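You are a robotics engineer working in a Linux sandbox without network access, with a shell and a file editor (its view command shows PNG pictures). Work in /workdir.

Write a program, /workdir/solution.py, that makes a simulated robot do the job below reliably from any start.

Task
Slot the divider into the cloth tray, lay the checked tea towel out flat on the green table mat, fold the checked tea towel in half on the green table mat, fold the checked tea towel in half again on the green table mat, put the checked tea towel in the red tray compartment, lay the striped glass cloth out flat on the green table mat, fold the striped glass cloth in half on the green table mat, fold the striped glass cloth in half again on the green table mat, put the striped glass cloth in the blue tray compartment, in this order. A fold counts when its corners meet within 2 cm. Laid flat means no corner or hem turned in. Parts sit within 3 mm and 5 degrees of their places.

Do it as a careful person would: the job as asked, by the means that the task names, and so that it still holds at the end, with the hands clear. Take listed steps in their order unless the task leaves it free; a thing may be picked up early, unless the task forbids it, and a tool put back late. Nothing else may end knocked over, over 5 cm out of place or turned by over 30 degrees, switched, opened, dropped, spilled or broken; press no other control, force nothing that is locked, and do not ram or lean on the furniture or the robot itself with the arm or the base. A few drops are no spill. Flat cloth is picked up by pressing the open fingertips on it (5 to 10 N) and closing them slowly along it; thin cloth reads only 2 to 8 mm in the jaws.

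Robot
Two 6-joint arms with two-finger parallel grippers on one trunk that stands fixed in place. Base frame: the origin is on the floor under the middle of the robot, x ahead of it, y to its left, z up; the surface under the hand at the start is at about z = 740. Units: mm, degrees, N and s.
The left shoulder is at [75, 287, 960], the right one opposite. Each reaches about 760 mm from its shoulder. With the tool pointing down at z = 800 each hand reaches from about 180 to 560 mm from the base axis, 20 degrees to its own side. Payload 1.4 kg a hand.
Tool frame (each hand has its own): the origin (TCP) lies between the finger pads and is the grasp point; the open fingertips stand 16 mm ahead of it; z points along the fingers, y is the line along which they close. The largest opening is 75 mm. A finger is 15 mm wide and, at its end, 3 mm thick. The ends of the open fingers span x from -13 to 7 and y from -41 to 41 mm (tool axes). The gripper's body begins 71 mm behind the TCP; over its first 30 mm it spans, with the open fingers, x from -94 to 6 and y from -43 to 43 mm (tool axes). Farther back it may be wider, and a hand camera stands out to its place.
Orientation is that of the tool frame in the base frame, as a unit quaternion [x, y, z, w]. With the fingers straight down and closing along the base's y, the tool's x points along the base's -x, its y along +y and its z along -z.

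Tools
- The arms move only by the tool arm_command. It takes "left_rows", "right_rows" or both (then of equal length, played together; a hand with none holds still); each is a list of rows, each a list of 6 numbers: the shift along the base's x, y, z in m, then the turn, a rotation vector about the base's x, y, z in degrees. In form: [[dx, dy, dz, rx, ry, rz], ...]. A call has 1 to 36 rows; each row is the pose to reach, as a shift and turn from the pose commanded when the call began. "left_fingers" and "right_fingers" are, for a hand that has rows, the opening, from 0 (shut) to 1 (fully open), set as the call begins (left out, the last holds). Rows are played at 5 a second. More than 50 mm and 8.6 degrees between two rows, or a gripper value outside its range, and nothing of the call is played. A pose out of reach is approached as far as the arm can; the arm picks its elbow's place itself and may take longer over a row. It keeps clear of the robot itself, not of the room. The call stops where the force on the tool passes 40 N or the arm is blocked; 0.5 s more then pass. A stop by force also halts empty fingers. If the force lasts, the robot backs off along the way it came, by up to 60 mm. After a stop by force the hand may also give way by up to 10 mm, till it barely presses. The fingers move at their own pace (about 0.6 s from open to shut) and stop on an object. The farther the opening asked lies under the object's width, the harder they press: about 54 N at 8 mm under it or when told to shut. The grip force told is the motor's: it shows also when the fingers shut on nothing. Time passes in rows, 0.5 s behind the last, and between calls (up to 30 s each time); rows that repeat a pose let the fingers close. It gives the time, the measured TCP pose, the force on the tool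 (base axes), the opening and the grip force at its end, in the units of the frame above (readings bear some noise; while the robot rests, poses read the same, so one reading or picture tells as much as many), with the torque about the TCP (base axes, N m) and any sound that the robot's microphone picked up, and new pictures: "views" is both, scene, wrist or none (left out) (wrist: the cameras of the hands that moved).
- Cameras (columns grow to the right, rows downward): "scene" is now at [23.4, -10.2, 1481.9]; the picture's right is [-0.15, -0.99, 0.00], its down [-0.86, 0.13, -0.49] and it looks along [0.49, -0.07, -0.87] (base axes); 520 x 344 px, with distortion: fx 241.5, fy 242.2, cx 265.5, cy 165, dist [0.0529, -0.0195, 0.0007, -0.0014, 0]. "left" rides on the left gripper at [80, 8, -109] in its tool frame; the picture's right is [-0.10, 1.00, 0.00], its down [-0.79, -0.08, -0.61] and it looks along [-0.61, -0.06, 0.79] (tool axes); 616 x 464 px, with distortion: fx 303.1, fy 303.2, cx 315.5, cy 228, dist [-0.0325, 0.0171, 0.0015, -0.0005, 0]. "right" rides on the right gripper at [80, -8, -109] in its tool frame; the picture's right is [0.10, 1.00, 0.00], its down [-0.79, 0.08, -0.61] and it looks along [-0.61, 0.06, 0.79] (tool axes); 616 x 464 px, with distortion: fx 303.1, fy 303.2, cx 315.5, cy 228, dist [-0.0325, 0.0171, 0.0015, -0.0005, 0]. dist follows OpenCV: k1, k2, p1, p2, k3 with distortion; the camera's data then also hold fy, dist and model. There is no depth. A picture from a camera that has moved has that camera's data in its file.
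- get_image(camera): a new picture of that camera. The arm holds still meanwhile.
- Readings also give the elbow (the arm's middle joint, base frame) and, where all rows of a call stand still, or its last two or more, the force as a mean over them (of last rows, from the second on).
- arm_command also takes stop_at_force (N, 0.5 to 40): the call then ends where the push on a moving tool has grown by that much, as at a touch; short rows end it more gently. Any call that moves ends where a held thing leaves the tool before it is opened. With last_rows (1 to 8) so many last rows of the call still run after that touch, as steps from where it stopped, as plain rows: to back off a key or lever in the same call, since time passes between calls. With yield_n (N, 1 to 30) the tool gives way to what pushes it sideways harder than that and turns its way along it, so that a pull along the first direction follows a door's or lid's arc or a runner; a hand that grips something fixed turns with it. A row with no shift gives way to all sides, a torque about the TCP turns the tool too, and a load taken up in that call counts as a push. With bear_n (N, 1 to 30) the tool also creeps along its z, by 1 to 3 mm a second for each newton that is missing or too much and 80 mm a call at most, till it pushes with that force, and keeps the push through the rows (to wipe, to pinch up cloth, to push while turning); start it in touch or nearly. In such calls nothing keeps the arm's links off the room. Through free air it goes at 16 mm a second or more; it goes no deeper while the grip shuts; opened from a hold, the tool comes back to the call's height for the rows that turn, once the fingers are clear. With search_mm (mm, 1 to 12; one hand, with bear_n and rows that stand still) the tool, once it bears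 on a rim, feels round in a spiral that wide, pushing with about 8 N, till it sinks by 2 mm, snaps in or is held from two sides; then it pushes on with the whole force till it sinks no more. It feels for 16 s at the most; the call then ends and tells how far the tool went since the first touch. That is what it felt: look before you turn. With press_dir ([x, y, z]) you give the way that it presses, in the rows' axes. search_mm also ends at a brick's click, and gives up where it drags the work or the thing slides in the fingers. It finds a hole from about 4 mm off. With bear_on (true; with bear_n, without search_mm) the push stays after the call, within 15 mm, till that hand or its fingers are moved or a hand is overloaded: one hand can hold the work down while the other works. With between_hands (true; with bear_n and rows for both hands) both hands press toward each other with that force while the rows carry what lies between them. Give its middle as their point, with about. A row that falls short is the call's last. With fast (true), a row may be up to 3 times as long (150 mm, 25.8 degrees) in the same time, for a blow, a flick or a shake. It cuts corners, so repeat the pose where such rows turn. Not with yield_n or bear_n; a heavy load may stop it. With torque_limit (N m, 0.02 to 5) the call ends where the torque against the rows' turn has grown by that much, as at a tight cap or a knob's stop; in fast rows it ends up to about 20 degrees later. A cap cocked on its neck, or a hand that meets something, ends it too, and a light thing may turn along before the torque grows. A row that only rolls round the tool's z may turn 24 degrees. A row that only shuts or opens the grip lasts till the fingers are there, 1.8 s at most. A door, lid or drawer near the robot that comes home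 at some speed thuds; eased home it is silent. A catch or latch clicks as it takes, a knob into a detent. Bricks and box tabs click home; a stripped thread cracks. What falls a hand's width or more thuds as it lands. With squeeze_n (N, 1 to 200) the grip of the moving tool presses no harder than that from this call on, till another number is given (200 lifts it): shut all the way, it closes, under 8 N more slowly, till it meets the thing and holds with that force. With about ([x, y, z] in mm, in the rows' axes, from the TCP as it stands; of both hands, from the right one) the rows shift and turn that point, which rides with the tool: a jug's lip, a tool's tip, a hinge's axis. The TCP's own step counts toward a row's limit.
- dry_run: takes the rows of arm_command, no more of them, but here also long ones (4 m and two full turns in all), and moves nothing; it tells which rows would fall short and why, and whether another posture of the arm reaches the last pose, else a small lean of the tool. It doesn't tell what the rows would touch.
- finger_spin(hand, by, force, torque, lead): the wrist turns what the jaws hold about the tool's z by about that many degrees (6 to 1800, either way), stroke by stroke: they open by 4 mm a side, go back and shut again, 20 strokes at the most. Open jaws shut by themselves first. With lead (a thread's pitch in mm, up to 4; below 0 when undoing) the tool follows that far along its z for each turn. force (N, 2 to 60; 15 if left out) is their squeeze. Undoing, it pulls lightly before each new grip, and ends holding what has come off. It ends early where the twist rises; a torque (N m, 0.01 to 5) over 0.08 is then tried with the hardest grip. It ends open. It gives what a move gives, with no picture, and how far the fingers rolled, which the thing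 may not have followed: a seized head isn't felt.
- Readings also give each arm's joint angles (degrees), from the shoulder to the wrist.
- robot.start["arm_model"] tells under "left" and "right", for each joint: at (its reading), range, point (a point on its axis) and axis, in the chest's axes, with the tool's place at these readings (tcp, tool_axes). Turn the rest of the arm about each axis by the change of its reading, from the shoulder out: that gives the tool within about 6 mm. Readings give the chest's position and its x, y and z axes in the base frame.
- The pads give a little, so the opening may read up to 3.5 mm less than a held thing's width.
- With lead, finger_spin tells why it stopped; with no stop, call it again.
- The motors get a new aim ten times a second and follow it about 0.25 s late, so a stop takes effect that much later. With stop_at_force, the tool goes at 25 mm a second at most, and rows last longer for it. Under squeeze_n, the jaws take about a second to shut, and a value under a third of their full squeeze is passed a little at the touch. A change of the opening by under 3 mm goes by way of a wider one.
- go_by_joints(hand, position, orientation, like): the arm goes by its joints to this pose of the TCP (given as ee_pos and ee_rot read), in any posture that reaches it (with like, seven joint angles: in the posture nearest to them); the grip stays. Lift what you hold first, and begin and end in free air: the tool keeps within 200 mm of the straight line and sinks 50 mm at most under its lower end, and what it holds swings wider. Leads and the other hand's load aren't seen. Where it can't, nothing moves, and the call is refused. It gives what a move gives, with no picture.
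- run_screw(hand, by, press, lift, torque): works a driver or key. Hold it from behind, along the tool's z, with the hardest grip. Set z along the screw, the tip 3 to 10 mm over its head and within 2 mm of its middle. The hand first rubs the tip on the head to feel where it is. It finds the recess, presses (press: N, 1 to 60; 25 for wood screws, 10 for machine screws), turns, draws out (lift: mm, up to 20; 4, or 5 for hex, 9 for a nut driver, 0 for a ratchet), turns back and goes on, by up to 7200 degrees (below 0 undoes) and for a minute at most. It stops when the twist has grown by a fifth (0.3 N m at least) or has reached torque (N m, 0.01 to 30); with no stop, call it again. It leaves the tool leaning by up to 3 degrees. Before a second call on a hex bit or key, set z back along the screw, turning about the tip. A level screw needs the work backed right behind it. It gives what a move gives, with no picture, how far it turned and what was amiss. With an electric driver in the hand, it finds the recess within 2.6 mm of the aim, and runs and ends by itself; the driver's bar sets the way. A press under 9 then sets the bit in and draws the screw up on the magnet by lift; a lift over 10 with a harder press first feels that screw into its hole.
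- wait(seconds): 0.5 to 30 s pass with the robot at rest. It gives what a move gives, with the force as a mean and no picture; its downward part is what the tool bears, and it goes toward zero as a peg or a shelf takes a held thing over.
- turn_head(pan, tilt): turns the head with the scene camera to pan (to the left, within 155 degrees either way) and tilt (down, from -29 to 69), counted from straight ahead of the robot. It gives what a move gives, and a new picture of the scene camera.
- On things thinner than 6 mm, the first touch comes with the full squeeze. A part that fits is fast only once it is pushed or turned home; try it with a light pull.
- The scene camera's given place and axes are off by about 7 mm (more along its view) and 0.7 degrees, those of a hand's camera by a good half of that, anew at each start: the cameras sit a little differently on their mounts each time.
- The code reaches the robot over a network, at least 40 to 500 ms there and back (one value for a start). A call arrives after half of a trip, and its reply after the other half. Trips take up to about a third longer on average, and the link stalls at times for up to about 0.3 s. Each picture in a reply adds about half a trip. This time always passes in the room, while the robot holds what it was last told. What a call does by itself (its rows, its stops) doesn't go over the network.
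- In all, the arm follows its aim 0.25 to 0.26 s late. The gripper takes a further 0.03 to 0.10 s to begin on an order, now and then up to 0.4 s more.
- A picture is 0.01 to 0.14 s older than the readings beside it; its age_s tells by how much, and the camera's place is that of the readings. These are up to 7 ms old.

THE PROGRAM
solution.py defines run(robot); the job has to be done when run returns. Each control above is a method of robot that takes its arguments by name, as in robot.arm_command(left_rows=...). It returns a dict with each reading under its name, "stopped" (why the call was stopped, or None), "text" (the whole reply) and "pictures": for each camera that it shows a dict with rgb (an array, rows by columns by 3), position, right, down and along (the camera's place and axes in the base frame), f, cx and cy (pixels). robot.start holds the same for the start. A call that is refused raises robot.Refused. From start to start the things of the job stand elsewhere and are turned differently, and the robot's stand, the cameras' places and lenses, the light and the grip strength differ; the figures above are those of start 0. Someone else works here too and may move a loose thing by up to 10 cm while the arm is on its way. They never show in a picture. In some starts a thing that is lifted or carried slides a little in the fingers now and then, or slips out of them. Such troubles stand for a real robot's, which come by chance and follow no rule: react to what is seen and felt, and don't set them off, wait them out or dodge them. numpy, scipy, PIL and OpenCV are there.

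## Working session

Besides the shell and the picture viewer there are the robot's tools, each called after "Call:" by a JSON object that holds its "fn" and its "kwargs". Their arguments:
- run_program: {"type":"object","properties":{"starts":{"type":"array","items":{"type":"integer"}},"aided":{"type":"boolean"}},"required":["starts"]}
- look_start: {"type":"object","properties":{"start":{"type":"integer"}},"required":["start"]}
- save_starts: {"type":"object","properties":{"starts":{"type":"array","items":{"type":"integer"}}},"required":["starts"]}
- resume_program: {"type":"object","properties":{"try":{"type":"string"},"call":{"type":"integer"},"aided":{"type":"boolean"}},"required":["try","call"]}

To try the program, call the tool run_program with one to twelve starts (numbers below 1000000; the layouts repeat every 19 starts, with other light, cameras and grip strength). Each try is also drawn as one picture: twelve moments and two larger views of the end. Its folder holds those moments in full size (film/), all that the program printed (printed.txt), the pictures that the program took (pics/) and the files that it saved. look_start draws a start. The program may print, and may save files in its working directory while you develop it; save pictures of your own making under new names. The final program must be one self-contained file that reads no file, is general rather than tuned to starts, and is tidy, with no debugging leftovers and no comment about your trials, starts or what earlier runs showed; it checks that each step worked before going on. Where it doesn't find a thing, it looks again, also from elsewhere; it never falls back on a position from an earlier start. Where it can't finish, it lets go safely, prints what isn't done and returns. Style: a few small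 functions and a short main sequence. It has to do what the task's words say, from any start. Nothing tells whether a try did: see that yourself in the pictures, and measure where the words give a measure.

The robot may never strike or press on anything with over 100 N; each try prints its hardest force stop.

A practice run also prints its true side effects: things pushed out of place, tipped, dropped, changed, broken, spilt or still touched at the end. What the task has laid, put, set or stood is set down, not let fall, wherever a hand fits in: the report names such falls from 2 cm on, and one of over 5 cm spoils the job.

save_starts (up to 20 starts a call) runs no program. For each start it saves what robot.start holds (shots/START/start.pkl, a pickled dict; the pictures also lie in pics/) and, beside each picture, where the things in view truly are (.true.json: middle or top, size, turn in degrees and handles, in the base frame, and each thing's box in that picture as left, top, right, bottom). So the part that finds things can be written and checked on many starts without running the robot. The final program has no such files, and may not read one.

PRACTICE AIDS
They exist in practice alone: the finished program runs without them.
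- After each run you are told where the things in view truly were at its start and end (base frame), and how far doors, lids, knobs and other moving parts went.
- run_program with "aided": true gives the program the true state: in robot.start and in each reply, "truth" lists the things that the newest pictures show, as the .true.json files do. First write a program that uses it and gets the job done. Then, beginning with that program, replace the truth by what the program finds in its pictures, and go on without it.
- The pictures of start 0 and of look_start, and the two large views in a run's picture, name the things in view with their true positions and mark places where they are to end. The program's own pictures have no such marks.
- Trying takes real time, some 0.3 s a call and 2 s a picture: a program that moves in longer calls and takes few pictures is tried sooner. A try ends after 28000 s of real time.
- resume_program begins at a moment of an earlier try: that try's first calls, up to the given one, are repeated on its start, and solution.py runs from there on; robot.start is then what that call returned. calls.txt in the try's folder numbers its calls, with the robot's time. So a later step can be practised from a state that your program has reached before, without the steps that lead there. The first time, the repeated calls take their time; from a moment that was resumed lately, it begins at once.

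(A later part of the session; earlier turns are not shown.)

View /workdir/v.png

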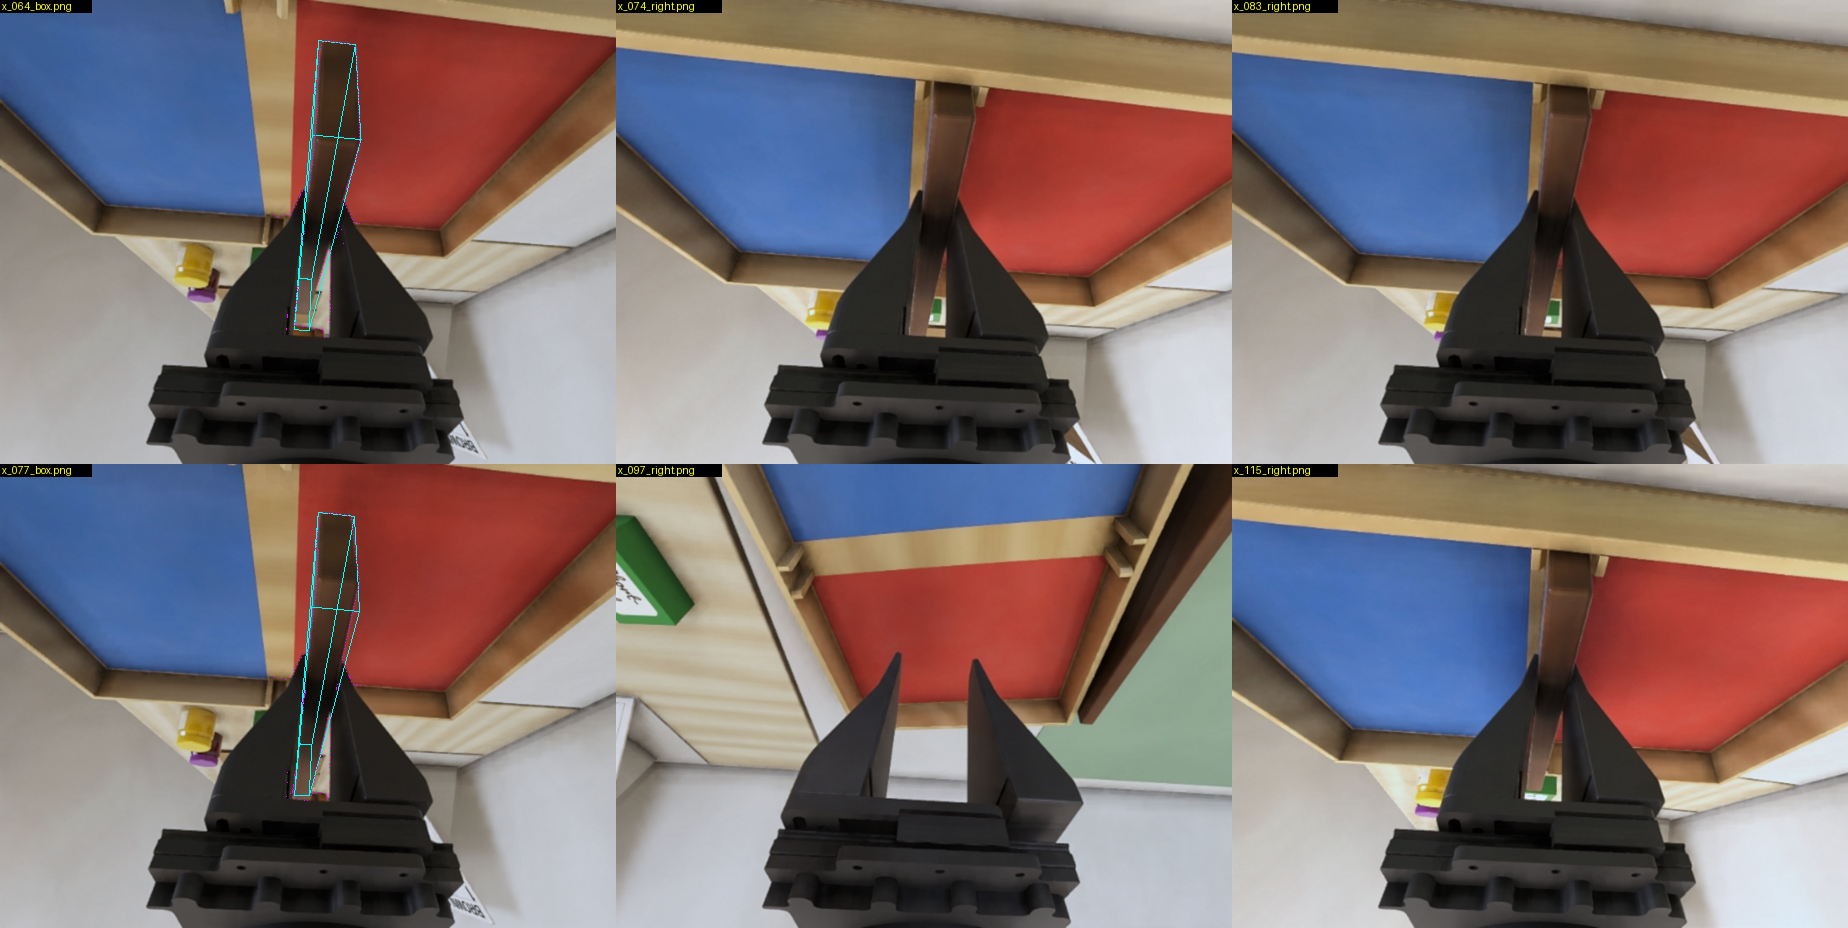

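```bash
cd /workdir; ls; ls dev; wc -l dev/p*.py; cat dev/p1_core.py
```

```text
__pycache__
all_scene.png
dev
dev_bak1
dev_bak2
dev_bak3
pics
runs
shots
solution.py
start0
tab.py
v.png
v1.png
v2.png
__pycache__
build.py
cal1.py
cal2.py
cal3.py
cal4.py
cal5.py
cal6.py
cal7.py
clr.py
dbg.py
e1.py
e10.py
e11.py
e12.py
e13.py
e14.py
e15.py
e16.py
e17.py
e18.py
e19.py
e2.py
e20.py
e21.py
e22.py
e23.py
e24.py
e25.py
e26.py
e27.py
e28.py
e3.py
e4.py
e5.py
e6.py
e7.py
e8.py
e9.py
exp.py
flats.py
full.py
halves.py
kin.py
last.sh
lg.sh
lib0.py
lock
mont.py
off.py
p1_core.py
p2_divider.py
p3_cloth.py
p4_fold.py
p5_job.py
rows.py
tv.py
wtop.py
  533 dev/p1_core.py
  228 dev/p2_divider.py
   84 dev/p3_cloth.py
  209 dev/p4_fold.py
  100 dev/p5_job.py
 1154 total
import re

import cv2
import numpy as np
from scipy import ndimage as ndi
from scipy.optimize import least_squares
from scipy.spatial.transform import Rotation

# Lengths are mm and angles degrees. The frame is the base frame as the head camera sees the mat in it.
TABLE_Z, MAT_Z = 740.0, 741.0
MAT_SIZE = (560.0, 440.0)
TIP = np.array([7.0, 0.0, 16.0])                    # between the fingertips' points, in tool axes
TIP_EDGES = np.array([[7.2, -39, 16], [7.2, 39, 16]])  # what a hand camera sees as the open fingers' points
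JOINT_STIFFNESS = np.array([80.0, 80, 80, 10, 10, 10])  # N m per radian
WHITE = 190.0                                       # the table's grey level in a balanced picture
UP = np.array([0.0, 0.0, 1.0])


class Trouble(Exception):
    """A step that could not be done."""


class Mishap(Exception):
    """A move or grasp that went wrong, after which the step may be tried again."""


# ---------------------------------------------------------------- geometry

def turn(vector):
    """Rotation matrix of a rotation vector in degrees."""
    return cv2.Rodrigues(np.radians(np.asarray(vector, float)))[0]


def turn_vector(matrix):
    return Rotation.from_matrix(matrix).as_rotvec(degrees=True)


def unit(vector):
    return np.asarray(vector, float) / (np.linalg.norm(vector) + 1e-9)


def heading(vector):
    return float(np.degrees(np.arctan2(vector[1], vector[0])))


def towards(angle):
    return np.array([np.cos(np.radians(angle)), np.sin(np.radians(angle))])


def left_of(vector):
    return np.array([-vector[1], vector[0]])


def wrap(angle, period=360.0):
    return (angle + period / 2) % period - period / 2


def at(xy, z):
    return np.array([xy[0], xy[1], z], float)


def facing(yaw, lean=0.0):
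    """Fingers down and closing across `yaw`, their tips swung towards `yaw` by `lean`."""
    return turn([0, 0, yaw]) @ turn([0, -lean, 0]) @ np.diag([-1.0, 1.0, -1.0])


def between(a, b, share):
    return a[0] + (b[0] - a[0]) * share, turn(turn_vector(b[1] @ a[1].T) * share) @ a[1]


def steps_between(a, b, shift, angle):
    return 1 + int(max(np.linalg.norm(b[0] - a[0]) / shift, np.linalg.norm(turn_vector(b[1] @ a[1].T)) / angle))


def rectangle(centre, yaw, size):
    """Corners, anticlockwise from the far right one."""
    along, across = towards(yaw) * size[0] / 2, towards(yaw + 90) * size[1] / 2
    return np.array([centre[:2] + a * along + b * across for a, b in ((1, -1), (1, 1), (-1, 1), (-1, -1))])


def within(corners, places, margin=0.0):
    """Which places lie within an anticlockwise polygon."""
    return np.all([(places - a) @ left_of(unit(b - a)) > margin for a, b in zip(corners, np.roll(corners, -1, 0))], 0)


# ---------------------------------------------------------------- pictures

class View:
    """A picture with its camera; `white` is the colour that this camera gives the table."""

    def __init__(self, picture, white=WHITE):
        self.rgb = np.clip(np.asarray(picture["rgb"]) * (WHITE / white), 0, 255).astype(np.uint8)
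        self.place = np.array(picture["position"], float)
        self.axes = Rotation.from_matrix(np.array([picture[k] for k in ("right", "down", "along")]).T).as_matrix()
        self.lens = np.array([[picture["f"], 0, picture["cx"]],
                              [0, picture.get("fy", picture["f"]), picture["cy"]], [0, 0, 1.0]])
        self.dist = np.array(picture.get("dist", np.zeros(5)), float)

    def rays(self, pixels):
        pixels = np.asarray(pixels, float).reshape(-1, 1, 2)
        flat = (cv2.undistortPoints(pixels, self.lens, self.dist) if len(pixels) else pixels).reshape(-1, 2)
        return np.c_[flat, np.ones(len(flat))]

    def ground(self, pixels, z):
        """Where the pixels' rays meet the level z."""
        rays = self.rays(pixels) @ self.axes.T
        return (self.place + rays * ((z - self.place[2]) / np.minimum(rays[:, 2:], -1e-3)))[:, :2]

    def pixels(self, points):
        local = (np.asarray(points, float).reshape(-1, 3) - self.place) @ self.axes
        x, y = np.clip(local[:, :2] / np.maximum(local[:, 2:], 1.0), -1.6, 1.6).T
        k1, k2, p1, p2, k3 = self.dist
        r2 = x * x + y * y
        radial = 1 + r2 * (k1 + r2 * (k2 + r2 * k3))
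        bent = np.c_[x * radial + 2 * p1 * x * y + p2 * (r2 + 2 * x * x), y * radial + p1 * (r2 + 2 * y * y) + 2 * p2 * x * y]
        return bent * np.diag(self.lens)[:2] + self.lens[:2, 2]


class Plan:
    """A picture redrawn as a map of the table."""

    def __init__(self, view, z=MAT_Z + 2, step=2.0, box=(230, 890, -300, 520)):
        self.origin, self.step = np.array([box[0], box[2]], float), step
        self.places = np.stack(np.meshgrid(np.arange(*box[:2], step), np.arange(*box[2:], step), indexing="ij"), -1)
        pixels = view.pixels(np.c_[self.places.reshape(-1, 2), np.full(self.places[..., 0].size, z)])
        self.pixels = pixels.reshape(self.places.shape).astype(np.float32)
        self.seen = ((self.pixels > 1) & (self.pixels < np.array(view.rgb.shape[1::-1]) - 2)).all(2)
        self.rgb = self.redraw(view.rgb)

    def redraw(self, image):
        return cv2.remap(image, self.pixels, None, cv2.INTER_CUBIC)

    def border(self, mask):
        contours, _ = cv2.findContours(mask.astype(np.uint8), cv2.RETR_EXTERNAL, cv2.CHAIN_APPROX_NONE)
        return self.origin + self.step * max(contours, key=cv2.contourArea)[:, 0, ::-1]


def remounted(place, axes, shift):
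    """A camera pose moved by six numbers in its own axes."""
    return place + axes @ shift[:3], axes @ turn(shift[3:6])


def blobs(mask, least):
    labels, count = ndi.label(mask)
    return np.isin(labels, 1 + np.flatnonzero(np.bincount(labels.ravel(), minlength=count + 1)[1:] >= least))


def is_green(rgb):
    r, g, b = cv2.GaussianBlur(rgb.astype(np.float32), (0, 0), 0.7).transpose(2, 0, 1)
    return (g - (r + b) / 2 > 0.11 * ((r + g + b) / 3 + 15)) & (g > 1.04 * r) & (g > 1.04 * b)


def dyed(rgb, colour, depth=1.35):
    r, g, b = cv2.GaussianBlur(rgb.astype(np.float32), (0, 0), 0.7).transpose(2, 0, 1) + 8
    return (r > depth * g) & (g < 1.35 * b) if colour == "red" else (b > 1.25 * r) & (b > 1.1 * g)


def outline(rgb, mask, reach=4.0):
    """The mask's border to a fraction of a pixel, its outward normals, and the colours inside and outside."""
    gy, gx = np.gradient(cv2.GaussianBlur(mask.astype(np.float32), (0, 0), 2.0))
    v, u = np.nonzero(mask & ~ndi.binary_erosion(mask, border_value=1))
    normals = -np.c_[gx[v, u], gy[v, u]]
    normals /= np.linalg.norm(normals, axis=1, keepdims=True) + 1e-9
    steps = np.arange(-reach + 0.5, reach + 0.6, 0.5)
    line = np.c_[u, v][:, None] + normals[:, None] * steps[:, None]
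    colours = np.stack([ndi.map_coordinates(rgb[..., c].astype(np.float32), [line[..., 1], line[..., 0]], order=1)
                        for c in range(3)], -1)
    inner, outer = colours[:, :3].mean(1), colours[:, -3:].mean(1)
    change = inner - outer
    share = ((colours - outer[:, None]) * change[:, None]).sum(2) / ((change ** 2).sum(1, keepdims=True) + 1e-6)
    points = np.c_[u, v] + normals * (steps[0] - 0.25 + 0.5 * np.clip(share, 0, 1).sum(1))[:, None]
    keep = (line.min((1, 2)) > 1) & (line.max(1) < np.array(mask.shape[::-1]) - 2).all(1)
    return points[keep], normals[keep], inner[keep], outer[keep]


def straight_run(points, tolerance):
    """Which of the points lie on their best line."""
    pairs = np.random.default_rng(0).integers(len(points), size=(120, 2))
    steps = points[pairs[:, 1]] - points[pairs[:, 0]]
    lengths = np.linalg.norm(steps, axis=1, keepdims=True)
    normals = steps[:, ::-1] * [-1, 1] / (lengths + 1e-12)
    near = (np.abs(((points - points[pairs[:, :1]]) * normals[:, None]).sum(2)) < tolerance) & (lengths > 0)
    return near[near.sum(1).argmax()]


def side_lines(view, points, normals, z, yaw, least=40):
    """Sorts border pixels to the sides of a level rectangle; gives (side, ray) for two points of each side."""
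    if len(points) < least:
        return []
    ground = view.ground(points, z)
    outward = (view.ground(points + normals[:, ::-1] * [1, -1], z) - ground)[:, ::-1] * [1, -1]
    outward *= np.sign((outward * (view.ground(points + normals, z) - ground)).sum(1, keepdims=True))
    sides = np.round((np.degrees(np.arctan2(outward[:, 1], outward[:, 0])) - yaw) / 90).astype(int) % 4
    found = []
    for side in range(4):
        flat = view.rays(points)[sides == side, :2]
        if len(flat) >= least and len(flat := flat[straight_run(flat, 0.8 / view.lens[0, 0])]) >= least:
            _, spread, axes = np.linalg.svd(flat - flat.mean(0), full_matrices=False)
            found += [(side, np.r_[flat.mean(0) + end * axes[0] * spread[0] / len(flat) ** 0.5, 1]) for end in (-1, 1)]
    return found


def line_errors(place, axes, lines, corners, z):
    """How far, in about pixels, the sighted sides lie from those of a level rectangle."""
    if not lines:
        return np.zeros(0)
    sides, rays = np.array([side for side, _ in lines]), np.array([ray for _, ray in lines])
    corners = np.c_[corners, np.full(4, z)] - place
    planes = np.cross(corners[sides], corners[(sides + 1) % 4]) @ axes
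    return 300 * (planes * rays).sum(1) / np.hypot(planes[:, 0], planes[:, 1])


def mat_border(view):
    """Where the mat meets the bare table: pixels, outward normals and the table's colours."""
    points, normals, inner, outer = outline(view.rgb, blobs(ndi.binary_opening(is_green(view.rgb), iterations=2), 600))
    table = (outer.min(1) > 0.9 * inner[:, 1]) & (np.ptp(outer, axis=1) < 0.33 * outer.max(1))
    return points[table], normals[table], outer[table]


def mat_lines(view, yaw):
    return side_lines(view, *mat_border(view)[:2], MAT_Z, yaw)


def table_colour(pictures):
    """The colour that a camera gives the table: roughly that of its bright pixels, then that beside the mat."""
    colours = np.vstack([np.asarray(picture["rgb"], float)[::4, ::4].reshape(-1, 3) for picture in pictures])
    low, high = np.percentile(colours.min(1), [85, 97])
    rough = np.median(colours[(colours.min(1) >= low) & (colours.min(1) <= high)], axis=0)
    beside = np.vstack([mat_border(View(picture, rough))[2] for picture in pictures])
    return rough / WHITE * np.percentile(beside, 60, axis=0) if len(beside) > 50 else rough


def finger_points(rgb, guesses):
    """The points of the two dark fingers near the guessed pixels."""
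    found = []
    for u, v in guesses.astype(int):
        patch = cv2.resize(rgb[v - 35:v + 35, u - 35:u + 35, 1].astype(np.float32), None, fx=4, fy=4,
                           interpolation=cv2.INTER_CUBIC)
        labels, _ = ndi.label(patch < (np.percentile(patch, 4) + np.median(patch)) / 2)
        if not labels[-1].any():
            return None
        rows, columns = np.nonzero(labels == np.bincount(labels[-1][labels[-1] > 0]).argmax())
        point = rows < rows.min() + 12
        found.append([u - 35.4 + columns[point].mean() / 4, v - 37.4 + rows[point].mean() / 4])
    return np.array(found)


# ---------------------------------------------------------------- arms

class Arm:
    """Kinematics of one arm, and the gap between its readings and where it truly is."""

    JOINTS = [0, 1, 3, 4, 5, 6]
    # Joint offsets, sag of joints 2 to 4, shift of the foot, shift and turn of the camera: expected value and spread.
    USUAL = np.array([0, 0, 0, 0, 0, 0, 0.04, 0.08, 0.25, 0, 0, 0, 0, 0, 0, 0, 0, 0])
    SPREAD = np.array([1, 1, 1, 3, 2.5, 3.5, 0.02, 0.04, 0.15, 14, 12, 4, 4, 4, 8, 0.4, 0.4, 0.4])

    def __init__(self, side, start):
        model, chest = start["arm_model"][side], np.array(start["chest position"])
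        self.side, self.sign = side, 1 if side == "left" else -1
        self.zero, self.limits = np.array(model["at"])[self.JOINTS], np.array(model["range"])[self.JOINTS]
        self.axes = np.array([unit(model["axis"][j]) for j in self.JOINTS])
        self.points, self.tcp = np.array(model["point"])[self.JOINTS] + chest, model["tcp"] + chest
        self.tool = Rotation.from_matrix(np.array(model["tool_axes"]).T).as_matrix()
        self.errors = self.USUAL.copy()
        self.read(start)
        self.told = self.reading       # the commanded pose, in the readings' terms
        self.aim = self.pose           # the true pose that it stands for
        self.push, self.adrift = 0.0, False
        camera = View(start["pictures"][side])
        self.mount = self.reading[1].T @ (camera.place - self.reading[0]), self.reading[1].T @ camera.axes

    def read(self, reply):
        self.reading = (np.array(reply[self.side + "_ee_pos"], float),
                        Rotation.from_quat(reply[self.side + "_ee_rot"]).as_matrix())
        self.joints = np.array(reply[self.side + "_joint angles"], float)[self.JOINTS]
        self.force, self.width = np.array(reply[self.side + "_contact_force"]), reply[self.side + "_width"]

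    def chain(self, joints):
        """Tool place and axes, and each joint's point and axis."""
        axes, shift, points, pins = np.eye(3), np.zeros(3), [], []
        for point, axis, angle in zip(self.points, self.axes, joints - self.zero):
            points.append(axes @ point + shift)
            pins.append(axes @ axis)
            step = turn(axis * angle)
            shift, axes = shift + axes @ (point - step @ point), axes @ step
        return axes @ self.tcp + shift, axes @ self.tool, np.array(points), np.array(pins)

    def bearing(self, place):
        return heading(place[:2] - self.points[0, :2])

    def solve(self, place, axes):
        """Joint angles for a pose, and whether they reach it with room to spare."""
        joints = np.array([self.bearing(place) * self.axes[0, 2], 30, 80, 50, 90, 0])
        joints[5] = wrap(heading(axes[:, 1]) - 90 - self.bearing(place)) * np.sign(self.chain(joints)[3][5, 2])
        for _ in range(25):
            here, tool, points, pins = self.chain(joints)
            miss = np.r_[place - here, 200 * cv2.Rodrigues(axes @ tool.T)[0].ravel()]
            if np.linalg.norm(miss) < 0.2:
                return joints, joints[2] > 22
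            slopes = np.vstack([np.cross(pins, here - points).T, 200 * pins.T])
            step = np.degrees(np.linalg.solve(slopes.T @ slopes + 25 * np.eye(6), slopes.T @ miss))
            joints = np.clip(joints + step * min(1, 25 / np.abs(step).max()), self.limits[:, 0] + 3, self.limits[:, 1] - 3)
        return joints, False

    def gap(self, joints, errors=None):
        """The turn and shift that take read places to true ones in this posture."""
        errors = self.errors if errors is None else errors
        place, axes, points, pins = self.chain(joints)
        weights = [(1.5, (points[1] + points[2]) / 2), (1.0, (points[2] + points[3]) / 2),
                   (0.5, points[4]), (0.4, points[5]), (0.6, points[5] + 40 * axes[:, 2])]
        bent = joints + errors[:6]
        for j in (1, 2, 3):
            moment = sum(mass * (centre - points[j]) for mass, centre in weights[j - 1:])
            bent[j] += errors[5 + j] * 0.00981 * (pins[j, 1] * moment[0] - pins[j, 0] * moment[1])
        true_place, true_axes, _, _ = self.chain(bent)
        rotation = true_axes @ axes.T
        return rotation, true_place + errors[9:12] - rotation @ place

    @property
    def pose(self):
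        """Where the tool truly is."""
        rotation, shift = self.gap(self.joints)
        return rotation @ self.reading[0] + shift, rotation @ self.reading[1]

    def command(self, place, axes, push=0.0):
        """The pose to tell for a true pose; `push` (N) preloads the soft joints straight down."""
        told = place, axes
        for _ in range(2):
            joints, reached = self.solve(*told)
            rotation, shift = self.gap(joints)
            told = rotation.T @ (place - shift), rotation.T @ axes
        if push:
            here, tool, points, pins = self.chain(joints)
            torques = np.cross(pins, here - points) @ (-push * UP) / 1000
            there, sprung, _, _ = self.chain(joints + np.degrees(torques / JOINT_STIFFNESS))
            told = told[0] + there - here, sprung @ tool.T @ told[1]
        return told

    def reaches(self, place, axes):
        return self.solve(*self.command(place, axes))[1]

    def leaned(self, place, axes):
        """The axes, with the fingers swung away from the shoulder as far as the place needs."""
        pivot = np.r_[towards(self.bearing(place) - 90), 0]
        return next((tried for lean in range(0, 72, 4) if self.reaches(place, tried := turn(lean * pivot) @ axes)), axes)

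    def camera(self, view, joints, errors=None):
        rotation, shift = self.gap(joints, errors)
        errors = self.errors if errors is None else errors
        return remounted(rotation @ view.place + shift, rotation @ view.axes, errors[12:])

    def calibrate(self, sightings, mat):
        """Fits the errors to (view, joints, mat lines) sightings and to the fingers in them; gives the misfit."""
        view = sightings[0][0]
        local = (TIP_EDGES - self.mount[0]) @ self.mount[1]
        steady = np.percentile([s[0].rgb for s in sightings], 75, axis=0)
        seen = finger_points(steady, view.pixels(view.place + local @ view.axes.T))
        if seen is None:
            return np.inf

        def misfit(scaled):
            errors = self.USUAL + scaled * self.SPREAD
            tips = (local - errors[12:15]) @ turn(errors[15:])
            return np.concatenate([line_errors(*self.camera(v, q, errors), lines, mat, MAT_Z) for v, q, lines in sightings]
                                  + [600 * (tips / tips[:, 2:] - view.rays(seen))[:, :2].ravel(), scaled])

        fit = least_squares(misfit, least_squares(misfit, np.zeros(18), max_nfev=8).x, loss="soft_l1", f_scale=2, max_nfev=12)
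        self.errors = self.USUAL + fit.x * self.SPREAD
        return np.median(np.abs(fit.fun[:-22]))


class Rig:
    """The robot with its calibration: takes and gives true poses."""

    def __init__(self, robot):
        self.robot = robot
        self.left, self.right = self.arms = Arm("left", robot.start), Arm("right", robot.start)
        self.head_shift, self.whites = np.zeros(6), {}
        self.mat = None

    def take(self, reply):
        for arm in self.arms:
            arm.read(reply)
        return reply

    def look(self, arm=None):
        """A new picture from a hand, or from the head."""
        name = arm.side if arm else "scene"
        view = View(self.robot.get_image(camera=name)["pictures"][name], self.whites[name])
        view.place, view.axes = arm.camera(view, arm.joints) if arm else remounted(view.place, view.axes, self.head_shift)
        DBG.view(self, name, view)  #DBG
        return view

    def rows(self, paths, speed):
        """Commanded poses, five a second, along straight legs that all the given hands finish together."""
        rows, ends = {arm: [arm.told] for arm in paths}, {}
        legs = {arm: [(*arm.aim, arm.push)] + [(*pose, 0.0)[:3] for pose in path] for arm, path in paths.items()}
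        for k in range(1, max(map(len, legs.values()))):
            spans = {arm: (leg[k - 1], leg[k]) for arm, leg in legs.items() if k < len(leg)}
            pieces = max(steps_between(a, b, 90, 32) for a, b in spans.values())
            for share in np.arange(1, pieces + 1) / pieces:
                goals = {arm: rows[arm][-1] for arm in paths}
                for arm, (a, b) in spans.items():
                    place, axes = between(a, b, share)
                    ends[arm] = place, arm.leaned(place, axes), a[2] + (b[2] - a[2]) * share
                    goals[arm] = arm.command(*ends[arm])
                count = max(steps_between(rows[arm][-1], goals[arm], min(speed / 5, 48), 8) for arm in paths)
                for arm in paths:
                    rows[arm] += [between(rows[arm][-1], goals[arm], s / count) for s in range(1, count + 1)]
        return rows, ends

    def play(self, paths, speed=200.0, hold=0, fingers=None, **options):
        """Plays {arm: [(place, axes[, push]), ...]} together. Gives None, or why the robot stopped."""
        rows, ends = self.rows(paths, speed)
        rows = {arm: poses[1:] + poses[-1:] * hold for arm, poses in rows.items()}
        for first in range(0, max(map(len, rows.values())), 36):
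            call = {arm.side + "_fingers": float(np.clip(mm / 75, 0, 1)) for arm, mm in (fingers or {}).items()}
            for arm, poses in rows.items():
                call[arm.side + "_rows"] = [np.r_[(p - arm.told[0]) / 1000, turn_vector(a @ arm.told[1].T)].tolist()
                                            for p, a in poses[first:first + 36]]
            reply = self.take(self.robot.arm_command(**call, **options))
            short = max(map(float, re.findall(r"short by ([\d.]+) mm", reply["text"])), default=0.0)
            stop = reply["stopped"] or ("out of reach" if short > 8 else None)
            for arm, poses in rows.items():
                arm.told = poses[first:first + 36][-1]
                if stop:
                    arm.told, arm.aim, arm.push = arm.reading, arm.pose, 0.0
                elif arm in ends:
                    arm.aim, arm.push = ends[arm][:2], ends[arm][2]
                arm.adrift |= bool(stop) or "short by" in reply["text"]
            DBG.moved(self, paths, reply)  #DBG
            if stop:
                return stop
        return None

    def move(self, paths, **options):
        if stop := self.play(paths, **options):
            raise Mishap(stop)

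    def grip(self, fingers, squeeze=200, rows=1):
        """Sets {arm: opening} with the hands standing still."""
        self.play({arm: [] for arm in fingers}, hold=rows, fingers=fingers, squeeze_n=squeeze)

    def jump(self, arm, place, axes):
        """Goes through free air by the joints, which also renews the commanded pose."""
        axes = arm.leaned(place, axes)
        told = arm.command(place, axes)
        try:
            reply = self.take(self.robot.go_by_joints(hand=arm.side, position=told[0].tolist(),
                                                      orientation=Rotation.from_matrix(told[1]).as_quat().tolist()))
        except self.robot.Refused:
            return self.play({arm: [(place, axes)]})
        arm.told, arm.aim = (arm.reading, arm.pose) if reply["stopped"] else (told, (place, axes))
        arm.push, arm.adrift = 0.0, bool(reply["stopped"])
        DBG.moved(self, [arm], reply)  #DBG
        return reply["stopped"]

    def park(self, arms=None, wide=False):
        """Takes the hands up and aside, out of the head's view of the mat (wide: of the whole table)."""
        paths = {}
        for arm in arms or self.arms:
            bearing = arm.sign * (55 if wide else 12)
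            place = at(arm.points[0, :2] + 270 * towards(bearing), 960)
            rise = arm.aim[0] + UP * max(0.0, 850 - arm.aim[0][2])
            paths[arm] = [(rise, arm.aim[1]), (place, facing(bearing))]
        self.play(paths, speed=240, hold=1)
        for arm in paths:
            if arm.adrift:
                self.jump(arm, *paths[arm][-1])


def find_mat(rig):
    """Finds the mat, and corrects the head camera's pose by it."""
    for pan, tilt in ((0, 58), (-8, 54), (8, 62)):
        picture = rig.take(rig.robot.turn_head(pan=pan, tilt=tilt))["pictures"]["scene"]
        rig.whites["scene"] = table_colour([picture])
        view = View(picture, rig.whites["scene"])
        rows, columns = np.nonzero(blobs(ndi.binary_opening(is_green(view.rgb), iterations=2), 3000))
        if len(rows) == 0:
            continue
        centre, _, angle = cv2.minAreaRect(view.ground(np.c_[columns, rows], MAT_Z).astype(np.float32))
        lines = mat_lines(view, wrap(angle, 90))
        if len(lines) < 8:
            continue

        def misfit(x):
            seen = line_errors(*remounted(view.place, view.axes, x[3:]), lines, rectangle(x, x[2], MAT_SIZE), MAT_Z)
            return np.r_[seen / 0.3, x[3:] / [7, 7, 14, 0.7, 0.7, 0.7]]

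        fit = least_squares(misfit, np.r_[centre, wrap(angle, 90), np.zeros(6)])
        DBG.say("mat", fit.x, fit.fun[:8])  #DBG
        if np.abs(fit.fun).max() < 6:
            rig.mat_centre, rig.mat_yaw, rig.head_shift = fit.x[:2], fit.x[2], fit.x[3:]
            rig.mat = rectangle(rig.mat_centre, rig.mat_yaw, MAT_SIZE)
            return
    raise Trouble("the green mat is not to be seen")


def calibrate(rig, arm):
    """Looks at the mat's edges from several poses to learn where the hand truly is."""
    poses = [(-320, 90, 930, -15, 0), (-290, -10, 900, -60, 0), (-250, 170, 860, -45, 0), (-240, -60, 840, 10, 0),
             (-130, 130, 870, -95, 0), (-40, 160, 850, -20, 22), (-70, 20, 880, -55, 30), (-250, 120, 1040, -30, 20)]
    pictures, postures = [], []
    for attempt in range(2):
        for ahead, aside, z, yaw, lean in poses:
            place = rig.mat_centre + ahead * towards(rig.mat_yaw) + arm.sign * aside * towards(rig.mat_yaw + 90)
            rig.jump(arm, at(place, z + 25 * attempt), facing(rig.mat_yaw + arm.sign * yaw, lean))
            rig.take(rig.robot.wait(seconds=0.5))
            pictures.append(rig.robot.get_image(camera=arm.side)["pictures"][arm.side])
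            postures.append(arm.joints)
        rig.whites[arm.side] = table_colour(pictures)
        views = [View(picture, rig.whites[arm.side]) for picture in pictures]
        sightings = [(view, joints, mat_lines(view, rig.mat_yaw)) for view, joints in zip(views, postures)]
        misfit = arm.calibrate(sightings, rig.mat)
        arm.aim = arm.pose
        DBG.say("cal", arm.side, misfit, arm.errors, [len(s[2]) // 2 for s in sightings])  #DBG
        if misfit < 2.5 and sum(len(s[2]) for s in sightings) >= 24:
            return
    raise Trouble(f"the {arm.side} hand cannot tell its place from the mat")


def search(rig, finder, name, arm):
    """What the finder makes of the head's picture, or else of the hand's from several places."""
    for place in (None, None, (250, 250, 1030), (330, 100, 1030), (250, 400, 1030)):
        if place:
            rig.play({arm: [(np.array(place) * [1.0, arm.sign, 1.0], facing(0, -8))]}, hold=2)
        found = finder(rig.look(arm if place else None))
        if found is not None:
            return found
        if not place:
            rig.park(wide=True)
    raise Trouble(f"the {name} is not to be seen")
```

```bash
cd /workdir; cat dev/p2_divider.py
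```

```text
# ---------------------------------------------------------------- tray and divider

FLOOR_Z, RIM_Z = 746.0, 780.0
TRAY_INSIDE = (378.0, 238.0)
FLOOR_SIZE, FLOOR_AT = (173.0, 234.0), {"red": 100.5, "blue": -100.5}
DIVIDER = np.array([236.0, 14.0, 52.0])
BOX = np.array([[x, y, z] for x in (-0.5, 0.5) for y in (-0.5, 0.5) for z in (-0.5, 0.5)])


def beyond(view, rays, corners):
    """By about how many pixels the rays pass outside the convex body with these corners."""
    local = (corners - view.place) @ view.axes
    planes = np.cross(local[:, None], local).reshape(-1, 3)
    planes = planes[((planes @ local.T).max(1) < 1e-3) & planes.any(1)]
    return 300 * (rays @ planes.T / np.hypot(planes[:, 0], planes[:, 1])).max(1)


def fit_pose(misfit, pose, spread):
    """The pose near the given one that fits best, and its points' median misfit."""
    def errors(x, scale):
        misses = misfit(*remounted(*pose, x * spread))
        return np.r_[np.sign(misses) * scale * np.sqrt(np.log1p((misses / scale) ** 2) * 40 / len(misses)), x]

    x = np.zeros(6)
    for scale in (12, 4, 1.5):
        x = least_squares(errors, x, args=(scale,), max_nfev=15).x
    pose = remounted(*pose, x * spread)
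    return pose, np.median(np.abs(misfit(*pose)))


def thinned(points, count=250):
    return points[::len(points) // count + 1]


def fit_tray(view, guess, colours=("red", "blue"), divider=None):
    """The tray's pose (middle of its floor) from where its coloured floors meet wood, or None."""
    rays = {}
    for colour in colours:
        points, _, _, outer = outline(view.rgb, blobs(ndi.binary_opening(dyed(view.rgb, colour, 2.1), iterations=2), 300))
        keep = np.linalg.norm(view.ground(points, FLOOR_Z) - (guess[0] + guess[1][:, 0] * FLOOR_AT[colour])[:2], axis=1) < 175
        if divider:
            keep &= beyond(view, view.rays(points), divider[0] + BOX * DIVIDER @ divider[1].T) > 9
        rays[colour] = view.rays(thinned(points[keep & (outer[:, 1] > 1.15 * outer[:, 2])]))
    if sum(map(len, rays.values())) < 60:
        return None

    def misfit(place, axes):
        rim = place + (BOX[::2] * [*TRAY_INSIDE, 0] + UP * (RIM_Z - FLOOR_Z)) @ axes.T
        floors = {c: place + (BOX[::2] * [*FLOOR_SIZE, 0] + [FLOOR_AT[c], 0, 0]) @ axes.T for c in rays}
        return np.concatenate([np.maximum(beyond(view, rays[c], floors[c]), beyond(view, rays[c], rim)) for c in rays])

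    pose, miss = fit_pose(misfit, guess, np.array([10, 10, 1.5, 0.3, 0.3, 3]))
    DBG.say("tray", pose[0], turn_vector(pose[1]), miss)  #DBG
    return pose if miss < 1.5 else None


def spot_tray(view, yaw, colours=("red", "blue")):
    plan, middles = Plan(view, FLOOR_Z, box=(250, 890, -640, -100)), []
    for colour in colours:
        plain = ndi.distance_transform_edt(dyed(plan.rgb, colour, 1.9) & plan.seen) * plan.step > 35
        if not plain.any():
            return None
        middles.append(plan.places[plain].mean(0))
    yaw = heading(middles[0] - middles[1]) if len(middles) == 2 else yaw
    middle = np.mean([m - FLOOR_AT[c] * towards(yaw) for c, m in zip(colours, middles)], 0)
    return fit_tray(view, (at(middle, FLOOR_Z), turn([0, 0, yaw])), colours)


def is_dark_wood(rgb):
    r, g, b = cv2.GaussianBlur(rgb.astype(np.float32), (0, 0), 0.8).transpose(2, 0, 1) + 2
    return (g < 85) & (r > 1.02 * g) & (r < 2 * g) & (r > 1.22 * b) & (g > b)


def off_tray(view, rays, tray):
    shell = tray[0] + (BOX * [TRAY_INSIDE[0] + 12, TRAY_INSIDE[1] + 12, RIM_Z - TABLE_Z] + 14 * UP) @ tray[1].T
    return beyond(view, rays, shell) > 1.5


def fit_divider(view, guess, spread, tray=None):
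    """The divider's pose (its middle) from its dark outline, leaving out what may be the tray's wall; or None."""
    points, _, inner, outer = outline(view.rgb, blobs(ndi.binary_opening(is_dark_wood(view.rgb)), 60), 3.0)
    if len(points) < 40:
        return None
    rays = view.rays(points)
    near = np.abs(beyond(view, rays, guess[0] + BOX * DIVIDER @ guess[1].T)) < 4 + 4500 / np.linalg.norm(guess[0] - view.place)
    rays = thinned(rays[near & (outer.max(1) > 1.25 * inner.max(1)) & (tray is None or off_tray(view, rays, tray))])
    if len(rays) < 40:
        return None
    pose, miss = fit_pose(lambda place, axes: beyond(view, rays, place + BOX * DIVIDER @ axes.T), guess, np.array(spread))
    DBG.say("divider", pose[0], heading(pose[1][:, 0]), pose[1][2, :2] * 57.3, miss, len(rays))  #DBG
    DBG.box(view, rays, pose[0] + BOX * DIVIDER @ pose[1].T)  #DBG
    return pose if miss < 1 + 300 / np.linalg.norm(pose[0] - view.place) else None


def spot_divider(view, tray):
    """The divider where it stands outside the tray."""
    z = TABLE_Z + DIVIDER[2] / 2
    plan = Plan(view, z, 3.0, (280, 880, -600, 200))
    free = off_tray(view, view.rays(plan.pixels), tray).reshape(plan.seen.shape)
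    dark = plan.redraw(is_dark_wood(view.rgb).astype(np.float32)) * free
    cells, best = np.stack(np.mgrid[-52:53, -52:53], -1) * plan.step, (0.35, None, None)
    for yaw in range(-90, 90, 2):
        along, across = np.abs(cells @ towards(yaw)), np.abs(cells @ towards(yaw + 90))
        bar, ring = (along < 130) & (across < 13), (along < 150) & (across < 30)
        score = cv2.filter2D(dark, -1, bar / bar.sum() - 0.5 * (ring & ~bar) / (ring & ~bar).sum())
        if score.max() > best[0]:
            best = score.max(), plan.places.reshape(-1, 2)[score.argmax()], yaw
    DBG.say("bar", best)  #DBG
    return None if best[1] is None else fit_divider(view, (at(best[1], z), turn([0, 0, best[2]])), [8, 8, 0, 0, 0, 3], tray)


# How the hand holds the divider: from above, near the end that its camera sees.
HOLD = np.array([-62.0, 0.0, 19.0]), facing(0, 20)


def joined(pose, relative):
    return pose[0] + pose[1] @ relative[0], pose[1] @ relative[1]


def inverse(pose):
    return -pose[1].T @ pose[0], pose[1].T


def raised(pose, height):
    return pose[0] + height * UP, pose[1]


def take_divider(rig, tray, divider):
    """Grips the divider; gives its pose, or None."""
    arm = rig.right
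    for back, height in ((35, 60), (18, 36)):
        rig.play({arm: [joined(divider, (HOLD[0] + [-back, 0, height], HOLD[1]))]}, hold=2, fingers={arm: 34}, squeeze_n=200)
        divider = fit_divider(rig.look(arm), divider, [8, 8, 0, 0, 0, 3], tray)
        if divider is None:
            return None
    if rig.play({arm: [raised(joined(divider, HOLD), 28), joined(divider, HOLD)]}, speed=60, hold=1):
        return None
    rig.grip({arm: 0}, rows=3)
    return divider if 9 < arm.width < 17 else None


def slot_pose(tray, along=0.0, across=0.0, lift=0.0, tilt=0.0, swing=0.0):
    """A pose of the divider, counted from its seat at the lower corner of the end by the mat."""
    seat, corner = tray[1] @ turn([0, 0, -90]), DIVIDER * [0.5, 0, 0.5]
    axes = seat @ turn([0, 0, swing]) @ turn([0, -tilt, 0])
    return tray[0] + seat @ [along - corner[0], across, lift] + axes @ corner, axes


def slot_state(tray, pose):
    """The five numbers of slot_pose for a pose of the divider."""
    place, axes = joined(inverse(slot_pose(tray)), pose)
    corner = DIVIDER * [0.5, 0, 0.5]
    return np.r_[place + corner - axes @ corner, np.degrees(np.arcsin(axes[2, 0])), heading(axes[:, 0])]


def wiggle(start, end, swing, rows=18):
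    """Slot states from start to end, with a swing about them that dies away."""
    return [np.add(start, np.subtract(end, start) * min(1, 1.3 * k / rows)) + np.multiply(swing, np.sin(k * 1.05) * min(1, (rows - k) / 6))
            for k in range(1, rows + 1)]


def insert_divider(rig, tray):
    """Sets one end of the held divider into its slot, draws it to the wall and lowers the other end."""
    arm, held, rim = rig.right, inverse(HOLD), RIM_Z - FLOOR_Z

    def go(states, **options):
        rig.move({arm: [joined(slot_pose(tray, *state), inverse(held)) for state in states]}, **options)
        DBG.say("slot", np.array(states[-1], float), slot_state(tray, joined(arm.pose, held)))  #DBG
        if arm.width < 9:
            raise Mishap("the divider has left the fingers")
        return slot_state(tray, joined(arm.pose, held))

    rig.move({arm: [raised(arm.aim, max(5.0, RIM_Z + 63 - arm.aim[0][2]))]}, speed=80)
    go([(14, 32, rim + 14, 6, 0)], speed=120, hold=2)
    view = rig.look(arm)
    held = joined(inverse(arm.pose), fit_divider(view, joined(arm.pose, held), [6, 1, 1, 0, 0, 0.5]) or joined(arm.pose, held))
    tray = fit_tray(view, tray, divider=joined(arm.pose, held)) or tray
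    DBG.say("held", joined(HOLD, held)[0], turn_vector(joined(HOLD, held)[1]))  #DBG
    go([(9, 0, rim + 12, 6, 0)], speed=60)
    for short, width in ((9, 4), (13, 7), (24, 4)):
        if go(wiggle((short, 0, rim + 4, 6, 0), (short, 0, 20, 6, 0), (0, width, 0, 0, 0)))[2] < 27:
            break
    else:
        raise Mishap("the divider's end rests on the rim")
    for start, end, width in ((short, -8, short / 5), (5, -5, 5), (6, -5, 9)):
        if go(wiggle((start, 0, 20, 6, 0), (end, 0, 20, 6, 0), (0, width, 0, 0, 0), 12 if end < -5 else 18))[0] < 2.5:
            break
    if go(wiggle((-7, 0, 20, 6, 0), (-7, 0, 14, 0, 0), (0, 0, 0, 0, 1.5)))[3] > 3:
        go(wiggle((-9, 0, 14, 0, 0), (-9, 0, 14, 0, 0), (0, 0, 0, 0, 3)))
    _, _, lift, tilt, _ = go([(0, 0, -7, 0, 0)], speed=30, hold=2)
    rig.look(arm)  #DBG
    if lift > 6 or tilt > 1.6:
        raise Mishap("the divider does not go down")


def divider_is_seated(rig, tray):
    arm = rig.right
    rig.play({arm: [(at(tray[0][:2] - [40, 0], 880), facing(0, 12))]}, hold=2)
    view = rig.look(arm)
    tray = fit_tray(view, tray, divider=slot_pose(tray)) or tray
    seen = fit_divider(view, slot_pose(tray), [0, 0, 5, 0, 3, 0])
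    return seen is not None and -9 < seen[0][2] - slot_pose(tray)[0][2] < 2 and abs(seen[1][2, 0]) < 0.025


def succeeds(step, *arguments):
    try:
        step(*arguments)
    except Mishap as mishap:
        print(f"{step.__name__}: {mishap}")
        DBG.say("MISHAP", step.__name__, mishap)  #DBG
        return False
    return True


def slot_divider(rig):
    arm = rig.right
    for _ in range(5):
        tray = search(rig, lambda view: spot_tray(view, rig.mat_yaw), "tray", arm)
        stand = take_divider(rig, tray, search(rig, lambda view: spot_divider(view, tray), "divider", arm))
        if stand and not any(succeeds(insert_divider, rig, tray) for _ in range(3) if arm.width > 9) and arm.width > 9:
            rig.play({arm: [raised(arm.aim, 40), raised(joined(stand, HOLD), 60), raised(joined(stand, HOLD), -2)]}, speed=80, hold=2)
        rig.grip({arm: 34})
        rig.play({arm: [raised(arm.aim, 60)]})
        seated = stand and divider_is_seated(rig, tray)
        rig.park(wide=True)
        if seated:
            return
    raise Trouble("the divider would not go into its slot")
```

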